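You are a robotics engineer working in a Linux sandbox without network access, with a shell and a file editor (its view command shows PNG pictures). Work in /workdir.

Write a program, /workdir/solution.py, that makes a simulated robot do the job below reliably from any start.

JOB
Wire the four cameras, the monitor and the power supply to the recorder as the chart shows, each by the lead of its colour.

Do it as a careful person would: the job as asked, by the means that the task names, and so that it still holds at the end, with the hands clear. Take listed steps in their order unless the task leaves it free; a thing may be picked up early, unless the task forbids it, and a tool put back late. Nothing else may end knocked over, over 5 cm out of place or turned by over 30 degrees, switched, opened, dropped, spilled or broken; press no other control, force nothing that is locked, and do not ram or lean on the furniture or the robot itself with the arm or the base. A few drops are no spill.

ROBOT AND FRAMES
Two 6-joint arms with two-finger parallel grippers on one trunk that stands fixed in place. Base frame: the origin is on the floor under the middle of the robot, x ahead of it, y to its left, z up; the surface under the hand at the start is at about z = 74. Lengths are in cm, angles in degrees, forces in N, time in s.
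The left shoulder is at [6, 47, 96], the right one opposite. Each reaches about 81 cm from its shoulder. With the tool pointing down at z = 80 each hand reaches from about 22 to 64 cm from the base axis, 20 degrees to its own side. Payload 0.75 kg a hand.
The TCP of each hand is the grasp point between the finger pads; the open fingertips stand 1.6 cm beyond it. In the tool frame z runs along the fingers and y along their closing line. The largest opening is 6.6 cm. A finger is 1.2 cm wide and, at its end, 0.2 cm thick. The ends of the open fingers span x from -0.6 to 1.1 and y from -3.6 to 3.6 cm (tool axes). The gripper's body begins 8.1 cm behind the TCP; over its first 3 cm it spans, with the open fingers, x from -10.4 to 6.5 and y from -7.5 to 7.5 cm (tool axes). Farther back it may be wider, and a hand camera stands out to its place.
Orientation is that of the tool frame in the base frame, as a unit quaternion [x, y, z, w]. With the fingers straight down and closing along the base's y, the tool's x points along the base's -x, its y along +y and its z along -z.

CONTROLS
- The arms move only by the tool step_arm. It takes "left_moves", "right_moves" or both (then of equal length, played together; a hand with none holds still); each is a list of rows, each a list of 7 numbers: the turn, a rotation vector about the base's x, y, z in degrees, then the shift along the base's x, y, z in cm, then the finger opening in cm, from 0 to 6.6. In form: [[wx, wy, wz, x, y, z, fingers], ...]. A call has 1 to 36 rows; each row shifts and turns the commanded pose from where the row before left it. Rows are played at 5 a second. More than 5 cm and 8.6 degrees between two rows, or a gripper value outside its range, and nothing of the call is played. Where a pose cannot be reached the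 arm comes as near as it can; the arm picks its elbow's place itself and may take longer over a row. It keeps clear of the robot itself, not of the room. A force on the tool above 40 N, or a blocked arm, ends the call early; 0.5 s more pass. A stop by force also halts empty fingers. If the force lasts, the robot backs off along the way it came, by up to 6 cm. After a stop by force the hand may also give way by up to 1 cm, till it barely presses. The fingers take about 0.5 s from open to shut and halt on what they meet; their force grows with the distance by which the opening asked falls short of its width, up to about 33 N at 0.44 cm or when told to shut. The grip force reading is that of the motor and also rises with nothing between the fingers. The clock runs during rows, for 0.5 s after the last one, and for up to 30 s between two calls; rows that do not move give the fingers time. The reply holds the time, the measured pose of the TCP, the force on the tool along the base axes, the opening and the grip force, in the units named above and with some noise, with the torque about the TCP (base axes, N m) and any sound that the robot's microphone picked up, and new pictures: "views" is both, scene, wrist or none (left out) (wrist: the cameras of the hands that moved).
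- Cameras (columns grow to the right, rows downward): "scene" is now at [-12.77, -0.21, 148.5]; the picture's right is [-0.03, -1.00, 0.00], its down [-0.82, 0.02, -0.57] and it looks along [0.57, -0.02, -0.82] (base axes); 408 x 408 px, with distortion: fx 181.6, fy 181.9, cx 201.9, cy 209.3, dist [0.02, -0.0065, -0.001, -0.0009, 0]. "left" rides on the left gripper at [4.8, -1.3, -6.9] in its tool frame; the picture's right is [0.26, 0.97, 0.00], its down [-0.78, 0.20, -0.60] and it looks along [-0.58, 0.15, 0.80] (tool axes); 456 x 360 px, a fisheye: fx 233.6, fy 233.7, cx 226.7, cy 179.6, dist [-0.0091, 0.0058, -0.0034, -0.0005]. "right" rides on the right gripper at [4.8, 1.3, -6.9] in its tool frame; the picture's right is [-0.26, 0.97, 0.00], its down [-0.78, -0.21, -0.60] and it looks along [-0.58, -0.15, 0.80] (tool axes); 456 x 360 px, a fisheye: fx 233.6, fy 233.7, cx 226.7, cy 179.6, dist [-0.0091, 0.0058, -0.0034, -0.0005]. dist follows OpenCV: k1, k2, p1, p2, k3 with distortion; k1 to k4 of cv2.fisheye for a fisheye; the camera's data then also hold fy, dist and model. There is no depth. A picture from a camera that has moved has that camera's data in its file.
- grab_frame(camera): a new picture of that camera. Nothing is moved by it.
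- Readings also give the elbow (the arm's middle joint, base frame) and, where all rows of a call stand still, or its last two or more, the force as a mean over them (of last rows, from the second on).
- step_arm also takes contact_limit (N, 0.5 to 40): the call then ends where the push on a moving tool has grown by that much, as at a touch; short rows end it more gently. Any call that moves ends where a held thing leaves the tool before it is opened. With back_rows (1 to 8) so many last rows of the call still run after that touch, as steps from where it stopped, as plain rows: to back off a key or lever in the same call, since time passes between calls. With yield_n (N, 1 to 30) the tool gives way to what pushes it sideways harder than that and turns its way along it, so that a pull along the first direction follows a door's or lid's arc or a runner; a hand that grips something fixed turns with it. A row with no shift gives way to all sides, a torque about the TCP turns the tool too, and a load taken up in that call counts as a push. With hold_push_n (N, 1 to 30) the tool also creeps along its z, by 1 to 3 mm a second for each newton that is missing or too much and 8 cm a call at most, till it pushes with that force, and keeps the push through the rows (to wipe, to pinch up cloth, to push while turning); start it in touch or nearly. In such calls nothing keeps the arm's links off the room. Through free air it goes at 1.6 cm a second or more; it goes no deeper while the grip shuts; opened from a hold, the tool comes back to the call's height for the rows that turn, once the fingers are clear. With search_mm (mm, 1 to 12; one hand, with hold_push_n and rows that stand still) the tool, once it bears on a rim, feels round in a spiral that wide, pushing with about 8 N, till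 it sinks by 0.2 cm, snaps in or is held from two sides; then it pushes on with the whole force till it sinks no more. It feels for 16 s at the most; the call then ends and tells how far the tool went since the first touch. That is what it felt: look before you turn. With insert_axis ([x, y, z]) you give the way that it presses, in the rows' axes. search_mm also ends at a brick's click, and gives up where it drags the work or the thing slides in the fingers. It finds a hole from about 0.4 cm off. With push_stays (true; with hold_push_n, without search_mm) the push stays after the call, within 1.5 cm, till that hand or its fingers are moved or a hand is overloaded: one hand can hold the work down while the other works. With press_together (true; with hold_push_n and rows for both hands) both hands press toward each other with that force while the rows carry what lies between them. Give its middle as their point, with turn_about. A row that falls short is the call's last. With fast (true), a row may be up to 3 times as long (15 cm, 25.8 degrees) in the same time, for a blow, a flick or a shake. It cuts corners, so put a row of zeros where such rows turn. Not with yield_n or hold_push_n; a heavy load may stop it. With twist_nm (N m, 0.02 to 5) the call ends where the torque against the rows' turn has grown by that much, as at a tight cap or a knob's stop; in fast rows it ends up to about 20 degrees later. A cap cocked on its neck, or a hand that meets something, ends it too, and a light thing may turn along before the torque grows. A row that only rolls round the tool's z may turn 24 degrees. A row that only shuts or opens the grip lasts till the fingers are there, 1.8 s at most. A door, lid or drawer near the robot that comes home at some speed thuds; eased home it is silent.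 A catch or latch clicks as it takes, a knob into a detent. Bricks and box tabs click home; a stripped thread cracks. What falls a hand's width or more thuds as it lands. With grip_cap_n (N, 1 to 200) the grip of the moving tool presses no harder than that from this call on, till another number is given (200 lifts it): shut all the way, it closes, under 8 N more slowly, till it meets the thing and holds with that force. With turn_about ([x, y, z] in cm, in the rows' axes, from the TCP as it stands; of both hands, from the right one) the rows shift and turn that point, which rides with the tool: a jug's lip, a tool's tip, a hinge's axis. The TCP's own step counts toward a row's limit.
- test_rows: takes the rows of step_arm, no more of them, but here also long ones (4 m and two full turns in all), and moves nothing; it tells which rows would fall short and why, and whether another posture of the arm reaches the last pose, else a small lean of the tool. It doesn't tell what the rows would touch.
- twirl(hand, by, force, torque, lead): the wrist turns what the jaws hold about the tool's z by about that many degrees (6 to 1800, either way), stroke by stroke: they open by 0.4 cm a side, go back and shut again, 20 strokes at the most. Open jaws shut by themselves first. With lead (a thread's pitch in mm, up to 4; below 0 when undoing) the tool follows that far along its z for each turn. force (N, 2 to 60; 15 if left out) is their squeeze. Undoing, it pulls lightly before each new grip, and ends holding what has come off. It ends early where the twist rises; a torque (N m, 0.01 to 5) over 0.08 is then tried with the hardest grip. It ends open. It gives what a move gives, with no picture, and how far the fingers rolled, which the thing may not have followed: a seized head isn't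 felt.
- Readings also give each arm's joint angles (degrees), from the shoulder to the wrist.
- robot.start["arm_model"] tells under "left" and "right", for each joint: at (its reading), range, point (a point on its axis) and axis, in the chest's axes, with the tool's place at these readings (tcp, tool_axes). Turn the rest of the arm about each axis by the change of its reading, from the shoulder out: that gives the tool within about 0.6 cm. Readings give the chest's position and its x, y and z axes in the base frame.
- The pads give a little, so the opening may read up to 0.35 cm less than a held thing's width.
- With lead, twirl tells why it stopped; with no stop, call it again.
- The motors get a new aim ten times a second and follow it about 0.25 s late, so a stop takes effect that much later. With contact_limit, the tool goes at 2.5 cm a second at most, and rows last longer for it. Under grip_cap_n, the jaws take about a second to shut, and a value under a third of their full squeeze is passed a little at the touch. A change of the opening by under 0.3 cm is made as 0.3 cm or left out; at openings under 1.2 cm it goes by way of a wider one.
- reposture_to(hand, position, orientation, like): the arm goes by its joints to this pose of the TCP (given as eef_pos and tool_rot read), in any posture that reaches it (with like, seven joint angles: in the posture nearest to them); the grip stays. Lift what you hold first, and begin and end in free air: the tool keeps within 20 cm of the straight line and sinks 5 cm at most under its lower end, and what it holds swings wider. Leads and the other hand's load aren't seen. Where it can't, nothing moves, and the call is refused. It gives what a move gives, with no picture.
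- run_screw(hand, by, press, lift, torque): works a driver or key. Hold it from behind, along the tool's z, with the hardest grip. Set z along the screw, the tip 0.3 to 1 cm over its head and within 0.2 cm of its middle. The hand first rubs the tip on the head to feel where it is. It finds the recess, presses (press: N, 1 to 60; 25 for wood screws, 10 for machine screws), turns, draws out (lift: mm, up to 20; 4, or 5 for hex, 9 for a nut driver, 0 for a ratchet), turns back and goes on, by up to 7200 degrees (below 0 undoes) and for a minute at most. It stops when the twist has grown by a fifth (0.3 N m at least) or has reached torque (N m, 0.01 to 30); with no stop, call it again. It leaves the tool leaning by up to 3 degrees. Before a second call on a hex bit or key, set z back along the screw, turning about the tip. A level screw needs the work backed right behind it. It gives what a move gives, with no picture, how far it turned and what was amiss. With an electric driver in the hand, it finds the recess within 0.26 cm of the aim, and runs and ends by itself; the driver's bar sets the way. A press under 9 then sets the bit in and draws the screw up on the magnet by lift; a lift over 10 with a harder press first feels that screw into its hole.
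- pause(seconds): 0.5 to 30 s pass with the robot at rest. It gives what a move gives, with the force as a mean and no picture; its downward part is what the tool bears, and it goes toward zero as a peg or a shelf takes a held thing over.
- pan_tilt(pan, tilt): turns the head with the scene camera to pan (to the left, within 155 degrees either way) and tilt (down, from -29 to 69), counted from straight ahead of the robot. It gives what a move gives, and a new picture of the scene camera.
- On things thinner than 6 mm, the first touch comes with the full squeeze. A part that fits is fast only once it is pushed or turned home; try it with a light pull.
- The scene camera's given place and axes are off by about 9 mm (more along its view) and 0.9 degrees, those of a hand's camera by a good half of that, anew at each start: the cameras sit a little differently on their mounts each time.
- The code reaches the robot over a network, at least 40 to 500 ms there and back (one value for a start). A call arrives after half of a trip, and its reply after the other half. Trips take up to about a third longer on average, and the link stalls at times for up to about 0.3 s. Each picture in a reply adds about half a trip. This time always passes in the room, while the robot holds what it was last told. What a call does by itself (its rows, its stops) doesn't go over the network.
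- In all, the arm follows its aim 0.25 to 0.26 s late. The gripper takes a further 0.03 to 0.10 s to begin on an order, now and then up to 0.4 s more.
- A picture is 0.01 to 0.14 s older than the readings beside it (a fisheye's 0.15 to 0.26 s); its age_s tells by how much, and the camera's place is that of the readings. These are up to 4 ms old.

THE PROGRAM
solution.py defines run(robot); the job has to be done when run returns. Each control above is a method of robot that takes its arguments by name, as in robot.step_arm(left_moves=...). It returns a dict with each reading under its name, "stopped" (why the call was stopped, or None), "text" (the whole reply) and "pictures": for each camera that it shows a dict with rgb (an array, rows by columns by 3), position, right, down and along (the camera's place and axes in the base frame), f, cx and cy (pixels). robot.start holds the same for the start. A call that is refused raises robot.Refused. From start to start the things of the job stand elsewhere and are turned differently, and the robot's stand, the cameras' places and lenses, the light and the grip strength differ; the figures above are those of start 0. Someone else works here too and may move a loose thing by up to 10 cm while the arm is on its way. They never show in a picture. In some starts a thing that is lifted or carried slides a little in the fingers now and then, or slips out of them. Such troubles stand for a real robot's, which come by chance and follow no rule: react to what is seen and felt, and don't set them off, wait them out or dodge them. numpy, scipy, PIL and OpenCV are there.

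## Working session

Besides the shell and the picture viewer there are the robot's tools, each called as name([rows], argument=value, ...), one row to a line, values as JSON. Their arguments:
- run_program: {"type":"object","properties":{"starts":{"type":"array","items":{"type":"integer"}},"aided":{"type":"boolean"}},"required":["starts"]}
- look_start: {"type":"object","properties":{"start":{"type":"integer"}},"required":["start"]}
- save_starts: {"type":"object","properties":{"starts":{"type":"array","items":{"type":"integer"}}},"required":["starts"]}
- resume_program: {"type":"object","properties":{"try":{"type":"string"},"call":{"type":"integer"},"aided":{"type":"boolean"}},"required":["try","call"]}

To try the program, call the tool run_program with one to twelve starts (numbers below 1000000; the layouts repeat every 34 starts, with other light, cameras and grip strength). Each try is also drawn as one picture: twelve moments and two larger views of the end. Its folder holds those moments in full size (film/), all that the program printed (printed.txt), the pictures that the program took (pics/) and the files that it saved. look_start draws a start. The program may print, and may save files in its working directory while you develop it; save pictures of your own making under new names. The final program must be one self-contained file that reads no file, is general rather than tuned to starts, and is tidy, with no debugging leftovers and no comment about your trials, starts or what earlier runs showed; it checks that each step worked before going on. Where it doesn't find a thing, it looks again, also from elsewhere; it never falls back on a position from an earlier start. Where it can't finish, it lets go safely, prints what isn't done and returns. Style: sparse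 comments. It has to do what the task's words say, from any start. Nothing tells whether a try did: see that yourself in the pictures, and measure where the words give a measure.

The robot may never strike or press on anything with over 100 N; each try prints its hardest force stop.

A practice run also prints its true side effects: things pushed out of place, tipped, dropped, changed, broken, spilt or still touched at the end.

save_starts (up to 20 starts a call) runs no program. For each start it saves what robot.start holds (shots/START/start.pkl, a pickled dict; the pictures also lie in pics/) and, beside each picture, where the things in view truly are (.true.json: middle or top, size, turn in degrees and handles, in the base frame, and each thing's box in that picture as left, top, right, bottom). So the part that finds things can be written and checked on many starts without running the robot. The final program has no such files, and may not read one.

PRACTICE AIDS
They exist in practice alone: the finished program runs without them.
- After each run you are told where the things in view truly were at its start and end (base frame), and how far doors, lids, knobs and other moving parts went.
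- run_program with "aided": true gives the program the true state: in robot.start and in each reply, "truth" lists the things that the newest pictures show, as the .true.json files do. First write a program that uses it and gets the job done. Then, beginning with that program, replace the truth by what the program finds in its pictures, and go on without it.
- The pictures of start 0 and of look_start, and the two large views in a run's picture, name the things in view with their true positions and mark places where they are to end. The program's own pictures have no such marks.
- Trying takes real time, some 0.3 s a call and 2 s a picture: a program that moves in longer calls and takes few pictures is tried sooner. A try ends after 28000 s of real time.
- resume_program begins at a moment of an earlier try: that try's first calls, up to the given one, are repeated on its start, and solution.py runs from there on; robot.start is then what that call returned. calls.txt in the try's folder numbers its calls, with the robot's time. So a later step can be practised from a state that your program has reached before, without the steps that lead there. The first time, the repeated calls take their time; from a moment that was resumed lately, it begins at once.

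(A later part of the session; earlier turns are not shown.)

```bash
cd /workdir && cat src/7_job*
```

```text
# ---------------------------------------------------------------- the job

WIRING = {'green': ('CAM B', 'CH 1'), 'red': ('CAM A', 'CH 2'), 'blue': ('CAM D', 'CH 3'), 'yellow': ('CAM C', 'CH 4'),
          'black': ('supply', '48 V'), 'white': ('monitor', 'VIDEO')}
STIFFNESS = np.array([1.2, 4.5, 4.5, .65, .9, .4])
# force, and the yaw and rise by which the plug is rocked
PUSHES = ((8, 0, 0), (14, 0, 0), (19, 0, 0), (22, 0, 3), (24, -3, 0), (26, 3, 0), (28, 0, -3), (32, 0, 4), (36, -3, 1), (40, 3, 1))
TIME_LIMIT = 3000


class Held:
    """A plug in a hand; H is its pose in the tool's frame."""

    def __init__(self, arm, colour, G):
        self.arm, self.colour, self.shape, self.width = arm, colour, SHAPES[KINDS[colour]], arm.width
        self.aim = arm.read
        H = inv(arm.tool) @ G
        ahead = H[:3, 0] * (1, 0, 1) / norm(H[::2, 0])
        self.H = pose(H[:3, 3] * (1, 0, 1), np.c_[ahead, (0, 1, 0), np.cross(ahead, (0, 1, 0))])

    @property
    def pose(self):
        return self.arm.tool @ self.H

    @property
    def gone(self):
        return self.arm.width < self.width - .35

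    @property
    def tip(self):
        return mapped(self.pose, (self.shape.reach, 0, 0))

    def check(self):
        if self.gone:
            raise Trouble('the %s plug slipped out' % self.colour)

    def carry(self, *targets, **options):
        self.arm.move(*(T @ inv(self.H) for T in targets), **options)
        self.aim = self.arm.read
        self.check()

    def refit(self, trust=1.):
        """Looks how the plug sits in the fingers now. Gives how far its tip is from where it was taken to be."""
        view, tip = self.arm.look(), self.tip
        seen, shows = gripped_sighting(view, self.colour, self.pose, trust)
        if shows < 4 or seen.filled < .3:
            raise Trouble('the %s plug does not show clearly in the fingers' % self.colour)
        self.H = inv(self.arm.tool) @ seen.T
        return norm(self.tip - tip)

    def fit_for(self, port, seated):
        """Whether it is held well enough to be pushed home."""
        x, _, z = mapped(inv(self.H), (.4, 0, 1.53))
        T = home_pose(port) @ inv(self.H)
        return -1.2 < x < .8 and z < .2 and clearance(T, self.width + 1, seated) > .05 and self.arm.strain(T) < 4.5

    def joints(self, tip, force=0., sway=0., rock=(0, 0)):
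        """Joint aims for the tip at a point, pushing along the ports' axis: the joints are soft, so their give is added."""
        arm, calibration = self.arm, self.arm.rig.calibration
        plug = facing(tip, *rock) @ pose((-self.shape.reach, 0, 0))
        wrist = pose((0, 0, -WRIST), turn((-np.degrees(sway / WRIST), 0, 0))) @ pose((0, 0, WRIST))
        q = calibration.joints(arm.name, nudged(plug @ inv(self.H) @ wrist, -arm.bias), arm.q)
        if q is None:
            raise Trouble('the %s hand cannot reach' % arm.name)
        push = force * calibration.parts(arm.name)[0][:3, 0]
        tool, J = arm.chain.forward(q, True)
        lever = tool[:3, :3] @ self.H[:3, 3] / 100
        return q + (J[:3].T @ push * 1.8 / np.pi + J[3:].T @ np.cross(lever, push)) / STIFFNESS

    def steer(self, route):
        """Plays joint aims from the last aim on, which in contact is not where the arm stands."""
        stopped = self.arm.play(self.arm.rows(route, 0, self.aim))['stopped']
        self.aim = self.arm.read if stopped else self.arm.chain.forward(route[-1])
        self.check()
        return not stopped

    def enter(self, port):
        """Rests the tip on the face above the port and slides it down, swaying, till it drops into the hole."""
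        y = PORTS[port][1]
        spot = np.array([0, y, PORT_Z + .6])
        self.steer([self.joints(spot - (back, 0, 0), force) for back, force in ((1, 0), (.6, 0), (.3, 0), (0, 1), (0, 3), (0, 3), (0, 3))])
        # Swaying frees the joints' friction, and the tip then creeps away from the shoulder.
        face, spot = min(self.tip[0], .1), spot + (spot - self.tip) * (0, 1, 1) + (.1, .4 * self.arm.side, -.15)
        middle, drop = 0, .15
        for _ in range(9):
            if self.tip[0] > face + .2 or self.tip[2] < PORT_Z - .45:
                break
            self.steer([self.joints(spot - (0, 0, drop * i / 9), 3, middle + .6 * np.sin(i * np.pi / 3)) for i in range(1, 10)])
            miss = self.tip[1] - y - .1
            spot, middle = spot - (0, 0, drop), np.clip(middle - .8 * miss, -.8, .8)
            drop = .18 if abs(miss) < .4 and self.tip[0] < face + .1 else .05
        return self.tip[0] > face + .15

    def push_home(self):
        """Pushes harder and harder, rocking the plug a little, until it snaps in. Gives whether it did."""
        # The hole's lead-in has pivoted the plug between the fingers by as much as the hand is off in height.
        self.H = self.H @ facing(rise=np.clip(np.degrees((PORT_Z - self.tip[2]) / self.shape.reach), -4, 4))
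        rig, trim, start = self.arm.rig, 0, self.tip
        snaps = rig.snaps
        for force, *rock in PUSHES:
            if self.steer([self.joints(self.tip, force * share, 0, rock) + trim for share in (.8, 1, 1, 1)]):
                trim = trim + .6 * (self.joints(self.tip, 0, 0, rock) - self.arm.q)
            if rig.snaps > snaps or norm((self.tip - start)[1:]) > .6 or self.tip[0] > self.shape.tip[0] + .4:
                break
        self.steer([self.joints(self.tip, 1)] * 2)
        return rig.snaps > snaps

    def draw_out(self):
        for force in (8, 14, 19, 24, 29):
            if self.tip[0] > -.2 and self.tip[2] > PORT_Z - 1:
                self.steer([self.joints(self.tip - (.6, 0, 0), -force * share) for share in (.8, 1, 1, .5, 0)])

    def inside(self, port):
        return self.tip[0] > .1 and norm(self.tip[1:] - (PORTS[port][1], PORT_Z)) < .7


class Job:
    def __init__(self, rig, wiring):
        self.rig, self.wiring, self.planner = rig, wiring, Planner(rig.arms, wiring)
        self.seated, self.plans = self.planner.seated, self.planner.plans
        self.active, self.view, self.on_side = None, None, False
        self.doubtful, self.expected, self.order = set(), {}, list(wiring)

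    def use(self, arm):
        """Only one hand is over the table at a time."""
        if self.active not in (None, arm):
            self.rig.park(self.active)
        self.active = arm

    def look_from(self, places, grip=6.6):
        """A view from the easiest of the (cost, arm, pose) places."""
        _, arm, T = min(places, key=lambda p: p[0] + p[1].strain(p[2]) + 1.5 * (p[1] is not self.active))
        self.use(arm)
        arm.go(arm.raised(), T, grip=grip, within=2, rest=2)
        self.view = arm.look()
        return self.view

    # ---- finding plugs

    def survey(self, x, y):
        """Looks down on the table near x, y and brings the plans up to date."""
        x, y = np.clip(x - 3, -20, -10), np.clip(y, -26, 26)
        view = self.look_from([(shift / 5, arm, hand_pose((x, y + arm.side * shift, 17), 0, -10))
                               for arm in self.rig.arms for shift in (0, 5, 10, 15)])
        plans, seen = plan_view(view)
        for colour, plan in self.plans.items():
            plan[seen] = plans[colour][seen]
        return view, plans

    def side(self, colour, port):
        """1 for the left one of a lead's two ports, -1 for the right one."""
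        return np.sign(PORTS[port][1] - np.mean([PORTS[p][1] for p in self.wiring[colour]]))

    def fitness(self, colour, port, G):
        """Above zero for a plug that is the lead's right end for the port."""
        if self.planner.anchors(colour):
            return norm(G[:3, 3] - self.planner.anchors(colour)[0]) - 5
        return self.side(colour, port) * (G[1, 3] + 40 * G[1, 0])

    def find(self, colour, port):
        """The loose plug for the port, freshly seen, or None."""
        side, fitness = self.side(colour, port), lambda G: self.fitness(colour, port, G)
        known = [G[:2, 3] for G in sorted(boot_candidates(self.plans[colour], colour), key=fitness) if fitness(G) > 0]
        x, y = self.expected.pop(colour, known[-1] if known else (-14, 20 * side))
        places = [(x, y)] + sorted(itertools.product((-7, -18), (-25, -9, 9, 25)), key=lambda p: abs(p[1] - y) - abs(p[0] - x) / 2)
        checks = 3
        while places:
            place = places.pop(0)
            view, plans = self.survey(*place)
            found = [seen for seen in loose_plugs(view, colour, plans[colour]) if fitness(seen.T) > 0]
            if found:
                seen = max(found, key=lambda seen: fitness(seen.T) + 100 * seen.score)
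                if seen.score > .82 or norm(seen.T[:2, 3] - place) < 4 or not checks:
                    return seen.T
                places.insert(0, seen.T[:2, 3])
                checks -= 1

    def inspect(self, colour, port):
        """The pose of the plug that is in the port, or None."""
        home, y = home_pose(port), PORTS[port][1]
        for shift, x, z in ((None, 0, 0), (0, -6, 8), (2.5, -4, 9), (-2.5, -8, 7)):
            if shift is not None:
                self.look_from([(abs(pitch - 22) / 20, arm, hand_pose((x, y + shift, z), 0, pitch))
                                for arm in self.rig.arms for pitch in (10, 22, 34)])
            elif self.view is None or norm(self.view.T[:3, 3] - home[:3, 3]) > 19:
                continue
            seen = best_sighting(self.view, colour, [home, shifted(home, (-.6, 0, 0))], (.22, .08, .08, 1.5, 2, 2))
            if seen.plausible and seen.match > .65 and (shift is not None or self.is_home(seen.T, port)):
                return seen.T

    def is_home(self, G, port):
        return G is not None and home_pose(port)[0, 3] - G[0, 3] < .3

    # ---- handling

    def take(self, grasp, G, correct):
        """Comes down on G in steps, correcting it from each look, and shuts the fingers."""
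        arm, via = grasp.arm, [shifted(grasp.tool(G), (0, 0, TRAVEL_Z - max(G[2, 3], 1)))]
        self.use(arm)
        self.view = None
        for height in (5, 1.8):
            arm.go(*via, shifted(grasp.tool(G), (0, 0, height)), grip=max(grasp.opening, grasp.width + 1.6), rest=2, within=.6)
            G, via = correct(arm.look(), G), []
            if clearance(grasp.tool(G), grasp.opening, self.seated) < -.1 or arm.strain(grasp.tool(G), grasp.opening) == np.inf:
                raise Trouble('there is no room for the hand')
        if arm.grip - grasp.opening > .35:
            arm.set_grip(grasp.opening)
        arm.go(grasp.tool(G), stride=.6, within=.17, tries=2)
        arm.set_grip(0)
        return G

    def spot_plug(self, colour, view, G):
        seen = loose_sighting(view, colour, G)
        near = [seen] if seen.score > .6 else loose_plugs(view, colour, plan_view(view)[0][colour])
        near = [seen.T for seen in near if norm(seen.T[:2, 3] - G[:2, 3]) < 3 and seen.T[:3, 0] @ G[:3, 0] > .8]
        if not near:
            raise Trouble('the %s plug is not where it seemed to be' % colour)
        return near[0]

    def spot_cord(self, colour, view, C):
        plan = plan_view(view)[0][colour] * (norm(GRID - C[:3, 3], axis=2) < 5)
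        near = [(along_sight(view, P[:3, 3], .3), angles(P)[0]) for P in cord_points(plan, .5)]
        p, yaw = min(near, key=lambda n: norm(n[0] - C[:3, 3]), default=(np.full(3, np.inf), 0))
        if norm(p - C[:3, 3]) > 2:
            raise Trouble('the %s lead is not where it seemed to be' % colour)
        return facing(p, angles(C)[0] + wrap(yaw - angles(C)[0], 180))

    def pick(self, colour, G, grasp):
        _, width, height = SHAPES[KINDS[colour]].boot
        G = self.take(grasp, G, lambda view, G: self.spot_plug(colour, view, G))
        if abs(grasp.arm.width - width) > .14:
            self.on_side = abs(grasp.arm.width - height) < .08
            raise Trouble('the grip on the %s plug is %.2f cm wide' % (colour, grasp.arm.width))
        return Held(grasp.arm, colour, G)

    def let_go(self, arm, opening):
        arm.set_grip(opening)
        T = arm.tool
        arm.go(shifted(T, (0, 0, 2.5)), shifted(T, (-2 * (T[0, 3] > -6), 0, max(3, TRAVEL_Z - 1 - T[2, 3]))), within=2, stride=2)

    def cord_end(self, colour, port):
        """Where a lead whose plug is not in sight leaves the table or ends, facing outwards."""
        points = cord_points(self.plans[colour])
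        if not points:
            raise Trouble('the %s lead is not in sight' % colour)
        C = max(points, key=lambda C: self.fitness(colour, port, pose(C[:3, 3])) + 10 * (not on_table(C[:3, 3], 3) and C[0, 3] < -3))
        nearby = np.mean([P[:3, 3] for P in points if norm(P[:3, 3] - C[:3, 3]) < 12], 0)
        return C @ facing(yaw=180 * ((C[:3, 3] - nearby) @ C[:3, 0] < 0))

    def shift(self, colour, G, port):
        """Takes the lead behind its plug and lays the plug down flat in a free place. Without G it pulls the cord's end in."""
        seen, planner = G is not None, self.planner
        G = G if seen else self.cord_end(colour, port)
        roll, yaw = rolled(G, colour) * seen, angles(G)[0]
        if self.on_side and abs(roll) < 50:
            roll = np.copysign(90, roll)
        hold = planner.cord_hold(colour, G, roll, seen)
        if hold is None:
            raise Trouble('no hand can get at the %s lead' % colour)
        grasp, C = hold
        arm, near = grasp.arm, seen and norm(C[:2, 3] - G[:2, 3]) < 7
        planner.failed.append(grasp.kind)
        planner.failed_places.append(C[:2, 3])
        wish = np.clip(G[:2, 3] + G[:2, 0] * (3 if near else -4 if seen else -13), (-13, -26), (-10, 26))
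        yaws = [np.clip(yaw, -100, 100) * share for share in (1, .75)] if near else [yaw]
        spots = list(itertools.islice(planner.free_spots(colour, port, wish, yaws), 40))
        leans = [np.clip(grasp.lean - roll * share * (C is G), -36, 36) * share for share in (1, .6, 0)]
        moved = lambda S: pose((*(S @ inv(levelled(G)) @ C)[:2, 3], min(C[2, 3], .57)), (S @ inv(levelled(G)) @ C)[:3, :3])
        lean, spot = next(((lean, S) for lean in leans for S in spots if grasp.effort(moved(S), self.seated, lean) < 3), (0, None))
        if spot is None:
            raise Trouble('there is no free place for the %s plug' % colour)
        target = grasp.tool(moved(spot), lean)
        self.take(grasp, C, lambda view, P: (self.spot_plug if C is G else self.spot_cord)(colour, view, P))
        if not .25 < arm.width < .9:
            raise Trouble('the grip on the %s lead is %.2f cm wide' % (colour, arm.width))
        planner.failed.pop()
        self.plans[colour][:], self.expected[colour], self.on_side = 0, spot[:2, 3], False
        way = (target - arm.tool)[:3, 3] * (1, 1, 0)
        way *= min(1, 2 / (norm(way) + 1e-6))
        arm.move(shifted(arm.tool, way + (0, 0, .6)), shifted(arm.tool, way + (0, 0, 3)), shifted(target, (0, 0, 3)), stride=1.5)
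        arm.move(shifted(target, (0, 0, .4)), stride=1.5)
        self.let_go(arm, 2.2)

    def lift(self, held):
        """A pose above the plug, a little towards its cord and clear of the devices."""
        T = held.pose @ pose((-1, 0, 0))
        if T[0, 3] > -4 and T[2, 3] > 2.8:
            return shifted(T, (-3, 0, 0))
        return pose((min(T[0, 3], max(T[0, 3] - 2, -6)), T[1, 3], 6.5), T[:3, :3])

    def lay(self, held, port):
        """Puts a plug down before the port; farther back its stiff cord would push other leads off the table."""
        arm, y = held.arm, PORTS[port][1]
        reached = lambda S: arm.strain(S @ inv(held.H)) < 5 and clearance(S @ inv(held.H), 3, self.seated) > 0
        spots = self.planner.free_spots(held.colour, port, (-8, y), np.sign(y) * np.array([0, 30]) * (1 if abs(y) > 10 else -1))
        spot = next((S for S in spots if reached(S) and all(abs(S[1, 3] - PORTS[p][1]) > 2.5 or S[0, 3] < -13 for p in self.seated)), None)
        if spot is not None:
            self.expected[held.colour] = spot[:2, 3]
            held.carry(shifted(spot, (0, 0, 5)), stride=2)
            tips = mapped(spot @ inv(held.H), finger_points(held.width))[:, 2].min()
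            held.carry(shifted(spot, (0, 0, .3 - min(tips, 0))), stride=2)
        self.let_go(arm, held.width + 1.5)

    def offer(self, held, port):
        """Brings the tip into the port's hole. The plug is first measured farther back, where only the table shows behind it."""
        before = shifted(port_pose(port, 1.8), (0, 0, 1))
        back = facing(port_pose(port, 7)[:3, 3] + (0, 0, 2), rise=np.clip(18 - angles(inv(held.H) @ DOWN)[1], -15, 0))
        held.carry(self.lift(held), shifted(back, (0, 0, 1.5)), back, stride=2, rest=2)
        for _ in range(4):
            held.refit()
            if not held.fit_for(port, self.seated):
                raise Trouble('the %s plug sits badly in the fingers' % held.colour)
            held.carry(before, stride=1.5, rest=2)
            if held.refit(2.5) < .5 and norm(gap(held.pose, before) * (1, 1, .5, .1, .1, .1)) < 1.3:
                if held.enter(port):
                    return
                held.steer([held.joints(held.tip - (way, 0, 0)) for way in (1, 2, 2.5)])
            held.carry(back, stride=1.5, rest=2)
        raise Trouble('the %s plug does not go into %s' % (held.colour, port))

    def plug_in(self, held, port, stuck):
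        """Only a snap shows that a plug is home. Without one it is drawn out and tried anew."""
        home = False
        if stuck:
            held.refit()
            home = held.push_home()
        for _ in range(3):
            if home:
                break
            held.draw_out()
            if held.inside(port):
                break
            self.doubtful.discard(port)
            self.offer(held, port)
            self.doubtful.add(port)
            home = held.push_home()
        if home:
            self.doubtful.remove(port)
            self.seated.add(port)
        elif not held.inside(port):
            self.doubtful.remove(port)
            raise Trouble('the %s plug missed %s' % (held.colour, port))
        self.let_go(held.arm, held.width + 1.1)

    def expect_other_end(self, colour, G, port):
        """Notes where the lead's other end will be once this one is in its port."""
        others = [P[:2, 3] for P in boot_candidates(self.plans[colour], colour) if norm(P[:2, 3] - G[:2, 3]) > 15]
        other = others[0] if others else (G @ pose((-CORD_LENGTH, 0, 0)))[:2, 3]
        way = other - port_pose(port, 4)[:2, 3]
        self.expected[colour] = other - way * max(0, 1 - (CORD_LENGTH - 2) / norm(way))

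    def advance(self, colour, port, misses):
        """Takes one plug to the port, or at least to a better place."""
        G = None
        if port in self.doubtful:
            G = self.inspect(colour, port)
            if G is None:
                self.doubtful.remove(port)
        stuck = G is not None
        G = G if stuck else self.find(colour, port)
        easy = G is not None and not self.on_side and misses < 2
        grasp = self.planner.direct(colour, G, port, 9 + 20 * stuck) if easy or stuck else None
        if grasp is None:
            return self.shift(colour, G, port)
        self.planner.failed.append(grasp.kind)
        held = self.pick(colour, G, grasp)
        self.expect_other_end(colour, G, port)
        self.plans[colour][:] = 0
        try:
            self.plug_in(held, port, stuck)
        except Trouble:
            self.expected[colour] = held.pose[:2, 3]
            if not held.gone and not held.inside(port):
                self.lay(held, port)
            raise

    def recover(self):
        """Opens a hand that is down on the table or at a port, and lifts it."""
        arm = self.active
        try:
            if arm.grip == 0 or arm.tool[2, 3] < 8:
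                self.let_go(arm, max(arm.width + 1, 2.4) if arm.grip == 0 else arm.grip)
        except Trouble as trouble:
            print(trouble)

    def connect(self, colour, port):
        self.planner.failed, self.planner.failed_places, self.on_side, misses = [], [], False, 0
        for _ in range(8):
            if port in self.seated or self.rig.time > TIME_LIMIT:
                return
            try:
                self.advance(colour, port, misses)
                misses = 0
            except Trouble as trouble:
                print('%s: %s' % (port, trouble))
                self.recover()
                if misses and not cord_points(self.plans[colour]) and colour not in self.expected:
                    return
                misses = (misses + 1) % 4

    def check_all(self):
        """Looks at every plug that should be home and takes those that are not off the list."""
        colours = {port: colour for colour, ports in self.wiring.items() for port in ports}
        for port in sorted(self.seated, key=lambda port: -self.active.side * PORTS[port][1]):
            if not self.is_home(self.inspect(colours[port], port), port):
                self.seated.remove(port)
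                self.doubtful.add(port)

    def prepare(self):
        for arm in self.rig.arms[::-1]:
            self.rig.park(arm)
        for arm in self.rig.arms:
            self.use(arm)
            self.rig.calibrate(arm)
            self.survey(-12, 20 * arm.side)
        nearness = lambda colour: max((C[0, 3] for C in cord_points(self.plans[colour])), default=-30)
        self.order = sorted(self.wiring, key=nearness, reverse=True)

    def next_lead(self, waiting):
        """A loose lead that hangs over the table's edge comes first, by its other end. Gives its colour and ports in order."""
        for y in (18 * self.active.side, -18 * self.active.side):
            self.survey(-17, y)
        for colour in waiting:
            points = [] if self.planner.anchors(colour) else cord_points(self.plans[colour])
            for p in (mapped(C, (way, 0, 0)) for C in points for way in (-3.5, 3.5)):
                if p[0] < -5 and not on_table(p, 0):
                    side = p[1] - np.mean([C[1, 3] for C in points])
                    return colour, sorted(self.wiring[colour], key=lambda port: side * PORTS[port][1])
        return waiting[0], self.wiring[waiting[0]]

    def work(self):
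        for _ in range(3):
            waiting = [colour for colour in self.order if not self.seated.issuperset(self.wiring[colour])]
            while waiting and self.rig.time < TIME_LIMIT:
                colour, ports = self.next_lead(waiting)
                waiting.remove(colour)
                for port in ports:
                    self.connect(colour, port)
            self.check_all()
            if len(self.seated) == len(PORTS):
                break


def run(robot):
    job = None
    try:
        job = Job(Rig(robot), WIRING)
        job.prepare()
        job.work()
    except Trouble as trouble:
        print('stopped:', trouble)
    if job and job.active:
        job.recover()
        try:
            job.rig.park(job.active, 6.6)
        except Trouble as trouble:
            print(trouble)
    missing = [port for port in PORTS if not job or port not in job.seated]
    print('not connected: ' + ', '.join(missing) if missing else 'all twelve plugs are home')
```

```bash
cd /workdir && cat src/5_arm.py src/6_plan.py
```

```text
# ---------------------------------------------------------------- arms

WRIST = 20
PLATE_FRONT, PLATE_TOP = 17.3, 84.1
TRAVEL_Z = 11
# x, y to the hand's side, z, pitch, opening
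CALIBRATION_POSES = ((-17, 15, 17, 12, 6.6), (-11, 10, 9, 25, 4), (-14, 19, 13, 18, 6.6), (-18, 6, 19, 8, 5),
                     (-14, 8, 12, 22, 6.6), (-19, 12, 22, 15, 3))


class Trouble(Exception):
    """A step did not work; the caller may look again and retry."""


def hand_pose(p, yaw=0., pitch=0., roll=0.):
    """Tool pose with the camera behind, fingers swung forward from straight down by pitch."""
    return facing(p, yaw, 0, roll) @ facing(rise=pitch) @ DOWN


def blend(A, B, laps):
    """The way from A to B as a function of 0..1, and its length in rows; laps adds whole turns about the vertical."""
    yaws = [angles(T @ DOWN)[0] for T in (A, B)]
    tilts = [gap(np.eye(4), facing(yaw=-yaw) @ T @ DOWN)[3:] for yaw, T in zip(yaws, (A, B))]
    swing, lean, shift = wrap(yaws[1] - yaws[0]) + 360 * laps, tilts[1] - tilts[0], B[:3, 3] - A[:3, 3]
    way = lambda s: facing(A[:3, 3] + s * shift, yaws[0] + s * swing) @ pose(R=turn(tilts[0] + s * lean)) @ DOWN
    return way, norm(shift), abs(swing) + norm(lean)


class Arm:
    def __init__(self, rig, name):
        self.rig, self.name, self.side = rig, name, 1 if name == 'left' else -1
        self.bias, self.mount = np.zeros(6), None
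        self.update(rig.robot.start)
        self.grip = min(self.width, 6.6)

    def update(self, reply):
        get = lambda key: reply[self.name + '_' + key]
        self.read = pose(get('eef_pos'), Rotation.from_quat(get('tool_rot')).as_matrix())
        self.q = np.array(get('joint angles'), float)[self.chain.used]
        self.width, self.force = get('grip_width'), np.array(get('wrist_force'))

    @property
    def chain(self):
        return self.rig.calibration.chains[self.name]

    @property
    def tool(self):
        return nudged(self.rig.calibration.tool(self.name, self.q, self.read), self.bias)

    def slack(self, q):
        """Degrees left to the nearest joint limit."""
        return min((q - self.chain.range[:, 0]).min(), (self.chain.range[:, 1] - q).min())

    def strain(self, T, opening=3.):
        """How awkward a tool pose is for this arm: 0 if easy, infinite if out of reach."""
        calibration = self.rig.calibration
        base = calibration.parts(self.name)[0] @ T
        out = mapped(base, (0, 0, -WRIST)) - self.chain.points[1]
        swing = -np.degrees(np.arctan2(out[1], out[0]))
        seed = np.array([swing * self.side, 25, 85, 0, 60, wrap(swing + angles(base @ DOWN)[0]) * self.side])
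        q = calibration.joints(self.name, T, seed) if norm(out) < 62 else None
        if q is None or self.slack(q) < 8 or q[2] < 32 or q[4] < 13:
            return np.inf
        # The robot keeps the hand as it reads it off its own plate; the true hand has to stay off as well.
        P = np.vstack([mapped(tool, np.vstack([RAILS, finger_points(opening)])) for tool in (self.chain.forward(q), base)])
        room = np.maximum(P[:, 0] - PLATE_FRONT, P[:, 2] - PLATE_TOP).min()
        if room < 0:
            return np.inf
        return max(0, 80 - q[2]) / 20 + max(0, 25 - q[4]) / 6 + max(0, 20 - self.slack(q)) / 12 + 3 * max(0, .8 - room)

    def route(self, targets, stride=3., start=None):
        """Joint readings, a row apart, along straight lines through the targets; None if the arm can't follow."""
        A, q = start or (self.tool, self.q)
        route = []
        for B in targets:
            for laps in (0, -1, 1):
                way, length, swing = blend(A, B, laps)
                count, leg = int(max(1, np.ceil(length / stride), np.ceil(swing / 7.5))), [q]
                for s in np.arange(1, count + 1) / count:
                    step = self.rig.calibration.joints(self.name, nudged(way(s), -self.bias), leg[-1])
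                    if step is None or self.slack(step) < min(3, self.slack(q) - .5):
                        break
                    parts = int(np.ceil(abs(step - leg[-1]).max() / 12 + 1e-6))
                    leg += list(np.linspace(leg[-1], step, parts + 1)[1:])
                else:
                    break
            else:
                return None
            route += leg[1:]
            A, q = B, leg[-1]
        return route

    def rows(self, route, grip, start=None):
        poses, rows = [self.read if start is None else start] + [self.chain.forward(q) for q in route], []
        for A, B in zip(poses, poses[1:]):
            step = gap(A, B)
            parts = int(max(1, np.ceil(norm(step[:3]) / 4.8), np.ceil(norm(step[3:]) / 8.4)))
            rows += [[*(step[3:] / parts), *(step[:3] / parts), grip]] * parts
        return rows

    def play(self, rows):
        for i in range(0, len(rows), 36):
            moves = {self.name + '_moves': [[float(v) for v in row] for row in rows[i:i + 36]]}
            try:
                reply = self.rig.note(self.rig.robot.step_arm(views='none', **moves))
            except self.rig.robot.Refused as refusal:
                raise Trouble('a move was refused: %s' % refusal)
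            if reply['stopped']:
                break
        self.grip = rows[-1][6]
        return reply

    def move(self, *targets, grip=None, stride=3., rest=1):
        """One pass through the targets. Where the robot's plate is in the way, the hand backs off it."""
        grip = self.grip if grip is None else grip
        if norm(gap(self.tool, targets[-1])[:3]) > 6:
            self.bias = np.zeros(6)
        route = self.route(targets, stride)
        if route is None:
            raise Trouble('the %s hand cannot reach' % self.name)
        if "robot's body" in self.play(self.rows(route, grip) + [[0] * 6 + [grip]] * rest)['text']:
            self.play([[0, 0, 0, .6, 0, .6, grip]])

    def go(self, *targets, within=.8, tries=3, **options):
        """Moves through the targets and trims the end pose."""
        for _ in range(tries):
            self.move(*targets, **options)
            targets, miss = targets[-1:], gap(self.tool, targets[-1])
            if norm(miss[:3]) < within and norm(miss[3:]) < 1 + 4 * within:
                return
        if norm(miss[:3]) > within + 1:
            raise Trouble('the %s hand was held up' % self.name)

    def raised(self):
        return shifted(self.tool, (0, 0, max(0, TRAVEL_Z - self.tool[2, 3])))

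    def set_grip(self, grip):
        for _ in range(3):
            if not self.play([[0] * 6 + [grip]] * 2)['stopped']:
                break

    def picture(self):
        view = View(self.rig.robot.grab_frame(camera=self.name)['pictures'][self.name])
        self.read = view.stated @ inv(self.stated_mount)
        return view

    def look(self, view=None):
        """A placed picture from this hand. It also refreshes the calibration."""
        view, calibration = view or self.picture(), self.rig.calibration
        mask_fingers(view, self.mount, self.width)
        tool, view.edges = calibration.fit(view, self.name, self.q, self.read, self.mount)
        self.bias = gap(calibration.tool(self.name, self.q, self.read), tool)
        view.T = tool @ self.mount
        table = table_colour(view)
        self.table = self.table if table is None else table
        view.tints = tints(view, self.table)
        return view


class Rig:
    def __init__(self, robot):
        self.robot, self.time, self.snaps = robot, 0, 0
        self.calibration = Calibration(robot.start, self.locate_bench())
        self.arms = [Arm(self, name) for name in HANDS]

    def note(self, reply):
        self.time = reply['t']
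        self.snaps += 'snap' in str(reply.get('heard'))
        for arm in self.arms:
            arm.update(reply)
        return reply

    def locate_bench(self):
        bench = find_bench(View(self.robot.start['pictures']['scene']))
        for pan, tilt in ((0, 48), (12, 42), (-12, 42)):
            if bench is None:
                bench = find_bench(View(self.robot.pan_tilt(pan=pan, tilt=tilt)['pictures']['scene']))
        if bench is None:
            raise Trouble('the chart is not in sight')
        return bench

    def calibrate(self, arm):
        """Finds the camera's seat on the hand and the arm's errors."""
        first = View(self.robot.start['pictures'][arm.name])
        reading = pose(self.robot.start[arm.name + '_eef_pos'], Rotation.from_quat(self.robot.start[arm.name + '_tool_rot']).as_matrix())
        arm.stated_mount, arm.table = inv(reading) @ first.stated, np.array([170., 160, 150])
        seen, good = [(first, arm.width)], 0
        for x, y, z, pitch, grip in CALIBRATION_POSES:
            arm.go(hand_pose((x, y * arm.side, z), 0, pitch), grip=grip, within=2, rest=2)
            view = arm.picture()
            seen.append((view, arm.width))
            arm.mount = find_mount(seen, arm.stated_mount)
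            if arm.mount is not None:
                clear = view.clear.copy()
                good += arm.look(view).edges >= 70
                view.clear = clear
            if good >= 2:
                return
        raise Trouble('the %s camera does not make out the bench' % arm.name)

    def park(self, arm, grip=None):
        """Lifts the hand and takes it out to its own side."""
        spot = inv(self.calibration.parts(arm.name)[0]) @ hand_pose((27, 40 * arm.side, 98))
        arm.go(arm.raised(), spot, within=3, grip=grip)


# ---------------------------------------------------------------- planning grasps

DEVICES = [((0, -36, -1), (40, 36, DEVICE_TOP)), ((8.5, -27.5, 0), (40, -13, 12.7)), ((8.5, 13, 0), (40, 27.5, 12.7))]
PITCHES = (12, 20, 28, 35)
LEANS = (0, 6, -6, 12, -12, 19, -19, 26, -26, 33, -33)
CORD_LENGTH, CORD_WIDTH, NECK = 40, .55, -2.6


def port_pose(port, back=0.):
    """Pose of a plug whose tip is that far before the port."""
    kind, y = PORTS[port]
    return pose((-SHAPES[kind].reach - back, y, PORT_Z))


def home_pose(port):
    return port_pose(port, -SHAPES[PORTS[port][0]].tip[0])


def clearance(T, opening, seated):
    """Least distance of a hand at T from the devices and the seated plugs, and of its body from the leads on the table."""
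    body = mapped(T, BODY)
    P = np.vstack([mapped(T, finger_points(opening)), body])
    blocks = DEVICES + [((-4, PORTS[p][1] - .9, 0), (0, PORTS[p][1] + .9, PORT_Z + .6)) for p in seated]
    return min(body[:, 2].min() - 1.8, *(np.maximum(low - P, P - high).max(1).min() for low, high in blocks))


def levelled(T):
    """A loose plug's pose without its roll, and flat on the table unless it plainly lies on something."""
    yaw, rise, _ = angles(T)
    if T[2, 3] < .85 and abs(rise) < 8:
        return facing((*T[:2, 3], min(T[2, 3], .57) if T[2, 3] < .35 else .57), yaw)
    return facing((*T[:2, 3], max(T[2, 3], .57)), yaw, rise)


def rolled(T, colour):
    """How far a plug is rolled from lying flat; a small roll counts as none."""
    roll = wrap(angles(T)[2], 90 if KINDS[colour] == 'power' else 180)
    return roll if abs(roll) > 9 else 0


class Grasp:
    """A way to take a thing that lies at G: lean tips the hand sideways, flip turns it about, slide moves it to the tip."""

    def __init__(self, arm, pitch, lean=0, flip=0, slide=0., width=1.3, gape=1.3, depth=.6):
        self.arm, self.pitch, self.lean, self.flip, self.slide = arm, pitch, lean, flip, slide
        self.width, self.opening, self.depth = width, width + gape, depth
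        self.kind = (arm.name, pitch, flip)

    def tool(self, G, lean=None):
        lean = self.lean if lean is None else lean
        T = levelled(G) @ facing((self.slide, 0, 0), roll=lean) @ hand_pose((0, 0, 0), self.flip, self.pitch) @ pose((-.4, 0, -1.53))
        tips = mapped(T, finger_points(self.width)[::24])
        return shifted(T, (0, 0, max(tips[:, 2].mean() - self.depth - abs(lean) / 150, -.1) - tips[:, 2].min()))

    def effort(self, G, seated, lean=None):
        T = self.tool(G, lean)
        if clearance(T, self.opening, seated) < .35:
            return np.inf
        low = self.arm.strain(T, self.opening)
        return low if low == np.inf else max(low, self.arm.strain(shifted(T, (0, 0, 6)))) / 2


def covered(clutter, G, xs, ys):
    """The share of a patch, given in the axes of G, that other leads cover."""
    x, y = np.meshgrid(np.linspace(*xs, 8), np.linspace(*ys, 5))
    return float(plan_values(clutter, mapped(levelled(G), np.stack([x, y, 0 * x], -1))).mean())


def hindrance(clutter, G, slide, width, gape):
    """The cost of other leads lying where the fingers come down."""
    xs, near, far = (slide - .8, slide + .7), width / 2 + .15, (width + gape) / 2 + .2
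    return 6 * (covered(clutter, G, xs, (near, far)) + covered(clutter, G, xs, (-far, -near)) + covered(clutter, G, xs, (-near, near)))


def cheapest(options, seated, limit):
    """Of (cost, grasp, pose) options the cheapest grasp and its pose, the arm's effort counted in; None above the limit."""
    best = None
    for cost, grasp, G in sorted(options, key=lambda option: option[0]):
        if cost < limit:
            cost += grasp.effort(G, seated)
            if cost < limit:
                limit, best = cost, (grasp, G)
    return best


class Planner:
    """Chooses grasps and places from what is known of the table."""

    def __init__(self, arms, wiring):
        self.arms, self.wiring, self.seated, self.strains = arms, wiring, set(), {}
        self.failed, self.failed_places = [], []
        self.plans = {colour: np.zeros(GRID.shape[:2], np.float32) for colour in wiring}

    def clutter(self, colour):
        return np.max([plan for c, plan in self.plans.items() if c != colour], 0) * (GRID[..., 0] < -.8)

    def anchors(self, colour):
        return [port_pose(port)[:3, 3] for port in self.wiring[colour] if port in self.seated]

    def takers(self, port):
        """The arms and pitches that work at the port, with their cost."""
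        if port not in self.strains:
            strain = lambda arm, pitch: max(arm.strain(Grasp(arm, pitch).tool(port_pose(port, back))) for back in (-1, 5))
            self.strains[port] = [(strain(*kind), *kind) for kind in itertools.product(self.arms, PITCHES)]
        limit = max(2.3, min(s[0] for s in self.strains[port]) + .5)
        return [(2 * strain + abs(pitch - 22) / 16, arm, pitch) for strain, arm, pitch in self.strains[port] if strain < limit]

    def direct(self, colour, G, port, limit=9):
        """A grasp with which the plug at G can go straight to the port, or None."""
        width, clutter, roll = SHAPES[KINDS[colour]].boot[1], self.clutter(colour), rolled(G, colour)
        leans = [lean for lean in LEANS if abs(lean - roll) <= 12 or abs(lean) == 33 and 0 < roll / lean - 1 < .7]
        options = []
        for gape, slide in itertools.product((1.3, .8), (0, -.35, .25)):
            hindered = hindrance(clutter, G, slide, width, gape)
            extra, depth = hindered + abs(slide) + .3 * (1.3 - gape), .6 if hindered > .3 or G[2, 3] > 2.5 else .9
            for (cost, arm, pitch), lean in itertools.product(self.takers(port), leans):
                grasp = Grasp(arm, pitch, lean, 0, slide, width, gape, depth)
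                if pitch > 15 or slide < 0:
                    options.append((cost + extra + abs(lean - roll) / 10 + 1.5 * self.failed.count(grasp.kind), grasp, G))
        return (cheapest(options, self.seated, limit) or (None,))[0]

    def cord_hold(self, colour, G, roll, seen):
        """A grasp on the lead behind the plug at G, and the pose that it refers to; None if there is none."""
        clutter, anchors = self.clutter(colour), self.anchors(colour)
        away = lambda C: norm(C[:2, 3] - G[:2, 3])
        points = [C for C in cord_points(self.plans[colour]) if away(C) > 4 * seen and all(norm(C[:3, 3] - a) > 10 for a in anchors)]
        holds = [(G, NECK, 0.)] * seen + [(pose((*C[:2, 3], .3), C[:3, :3]), 0, .5 + away(C) / 4) for C in sorted(points, key=away)[:12]]
        options = []
        for (C, slide, cost), gape in itertools.product(holds, (1.5, .9)):
            cost += hindrance(clutter, C, slide, CORD_WIDTH, gape) * 1.5 + .6 * (1.5 - gape)
            cost += 2 * sum(norm(C[:2, 3] - place) < 1.5 for place in self.failed_places)
            wanted = np.clip(roll / 2, -33, 33) * (C is G)
            cost += abs(roll) / 20 * (C is not G)
            for arm, pitch, flip, lean in itertools.product(self.arms, (5, 20), (0, 180), LEANS):
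                grasp = Grasp(arm, pitch, lean, flip, slide, CORD_WIDTH, gape)
                backwards = -np.cos(np.radians(angles(C)[0] + flip))
                options.append((cost + abs(lean - wanted) / 15 + pitch / 60 + flip / 360 * (C is G) + max(0, backwards)
                                + self.failed.count(grasp.kind), grasp, C))
        return cheapest(options, self.seated, 20)

    def free_spots(self, colour, port, wish, yaws):
        """Clear places near the wish from which a plug can go straight to the port; best first."""
        clutter, anchors = self.clutter(colour), self.anchors(colour)
        spots = [facing((x, y, .57), yaw) for x in np.arange(-19, -6, 1.5) for y in range(-30, 31, 2) for yaw in yaws]
        spots = [S for S in spots if all(norm(S[:3, 3] - anchor) < CORD_LENGTH for anchor in anchors)]
        spots.sort(key=lambda S: norm(S[:2, 3] - wish) + abs(wrap(angles(S)[0] - yaws[0])) / 6 + max(0, -14 - S[0, 3])
                   + 80 * covered(clutter, S, (-3, 2.8), (-1.6, 1.6)))
        takers = [Grasp(arm, pitch) for _, arm, pitch in self.takers(port)]
        for S in spots:
            flat = facing(S[:3, 3], np.clip(angles(S)[0], -100, 100))
            if any(clearance(g.tool(flat), 3, self.seated) > 1.5 and g.arm.strain(g.tool(flat)) < 1.3 for g in takers):
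                yield S
```

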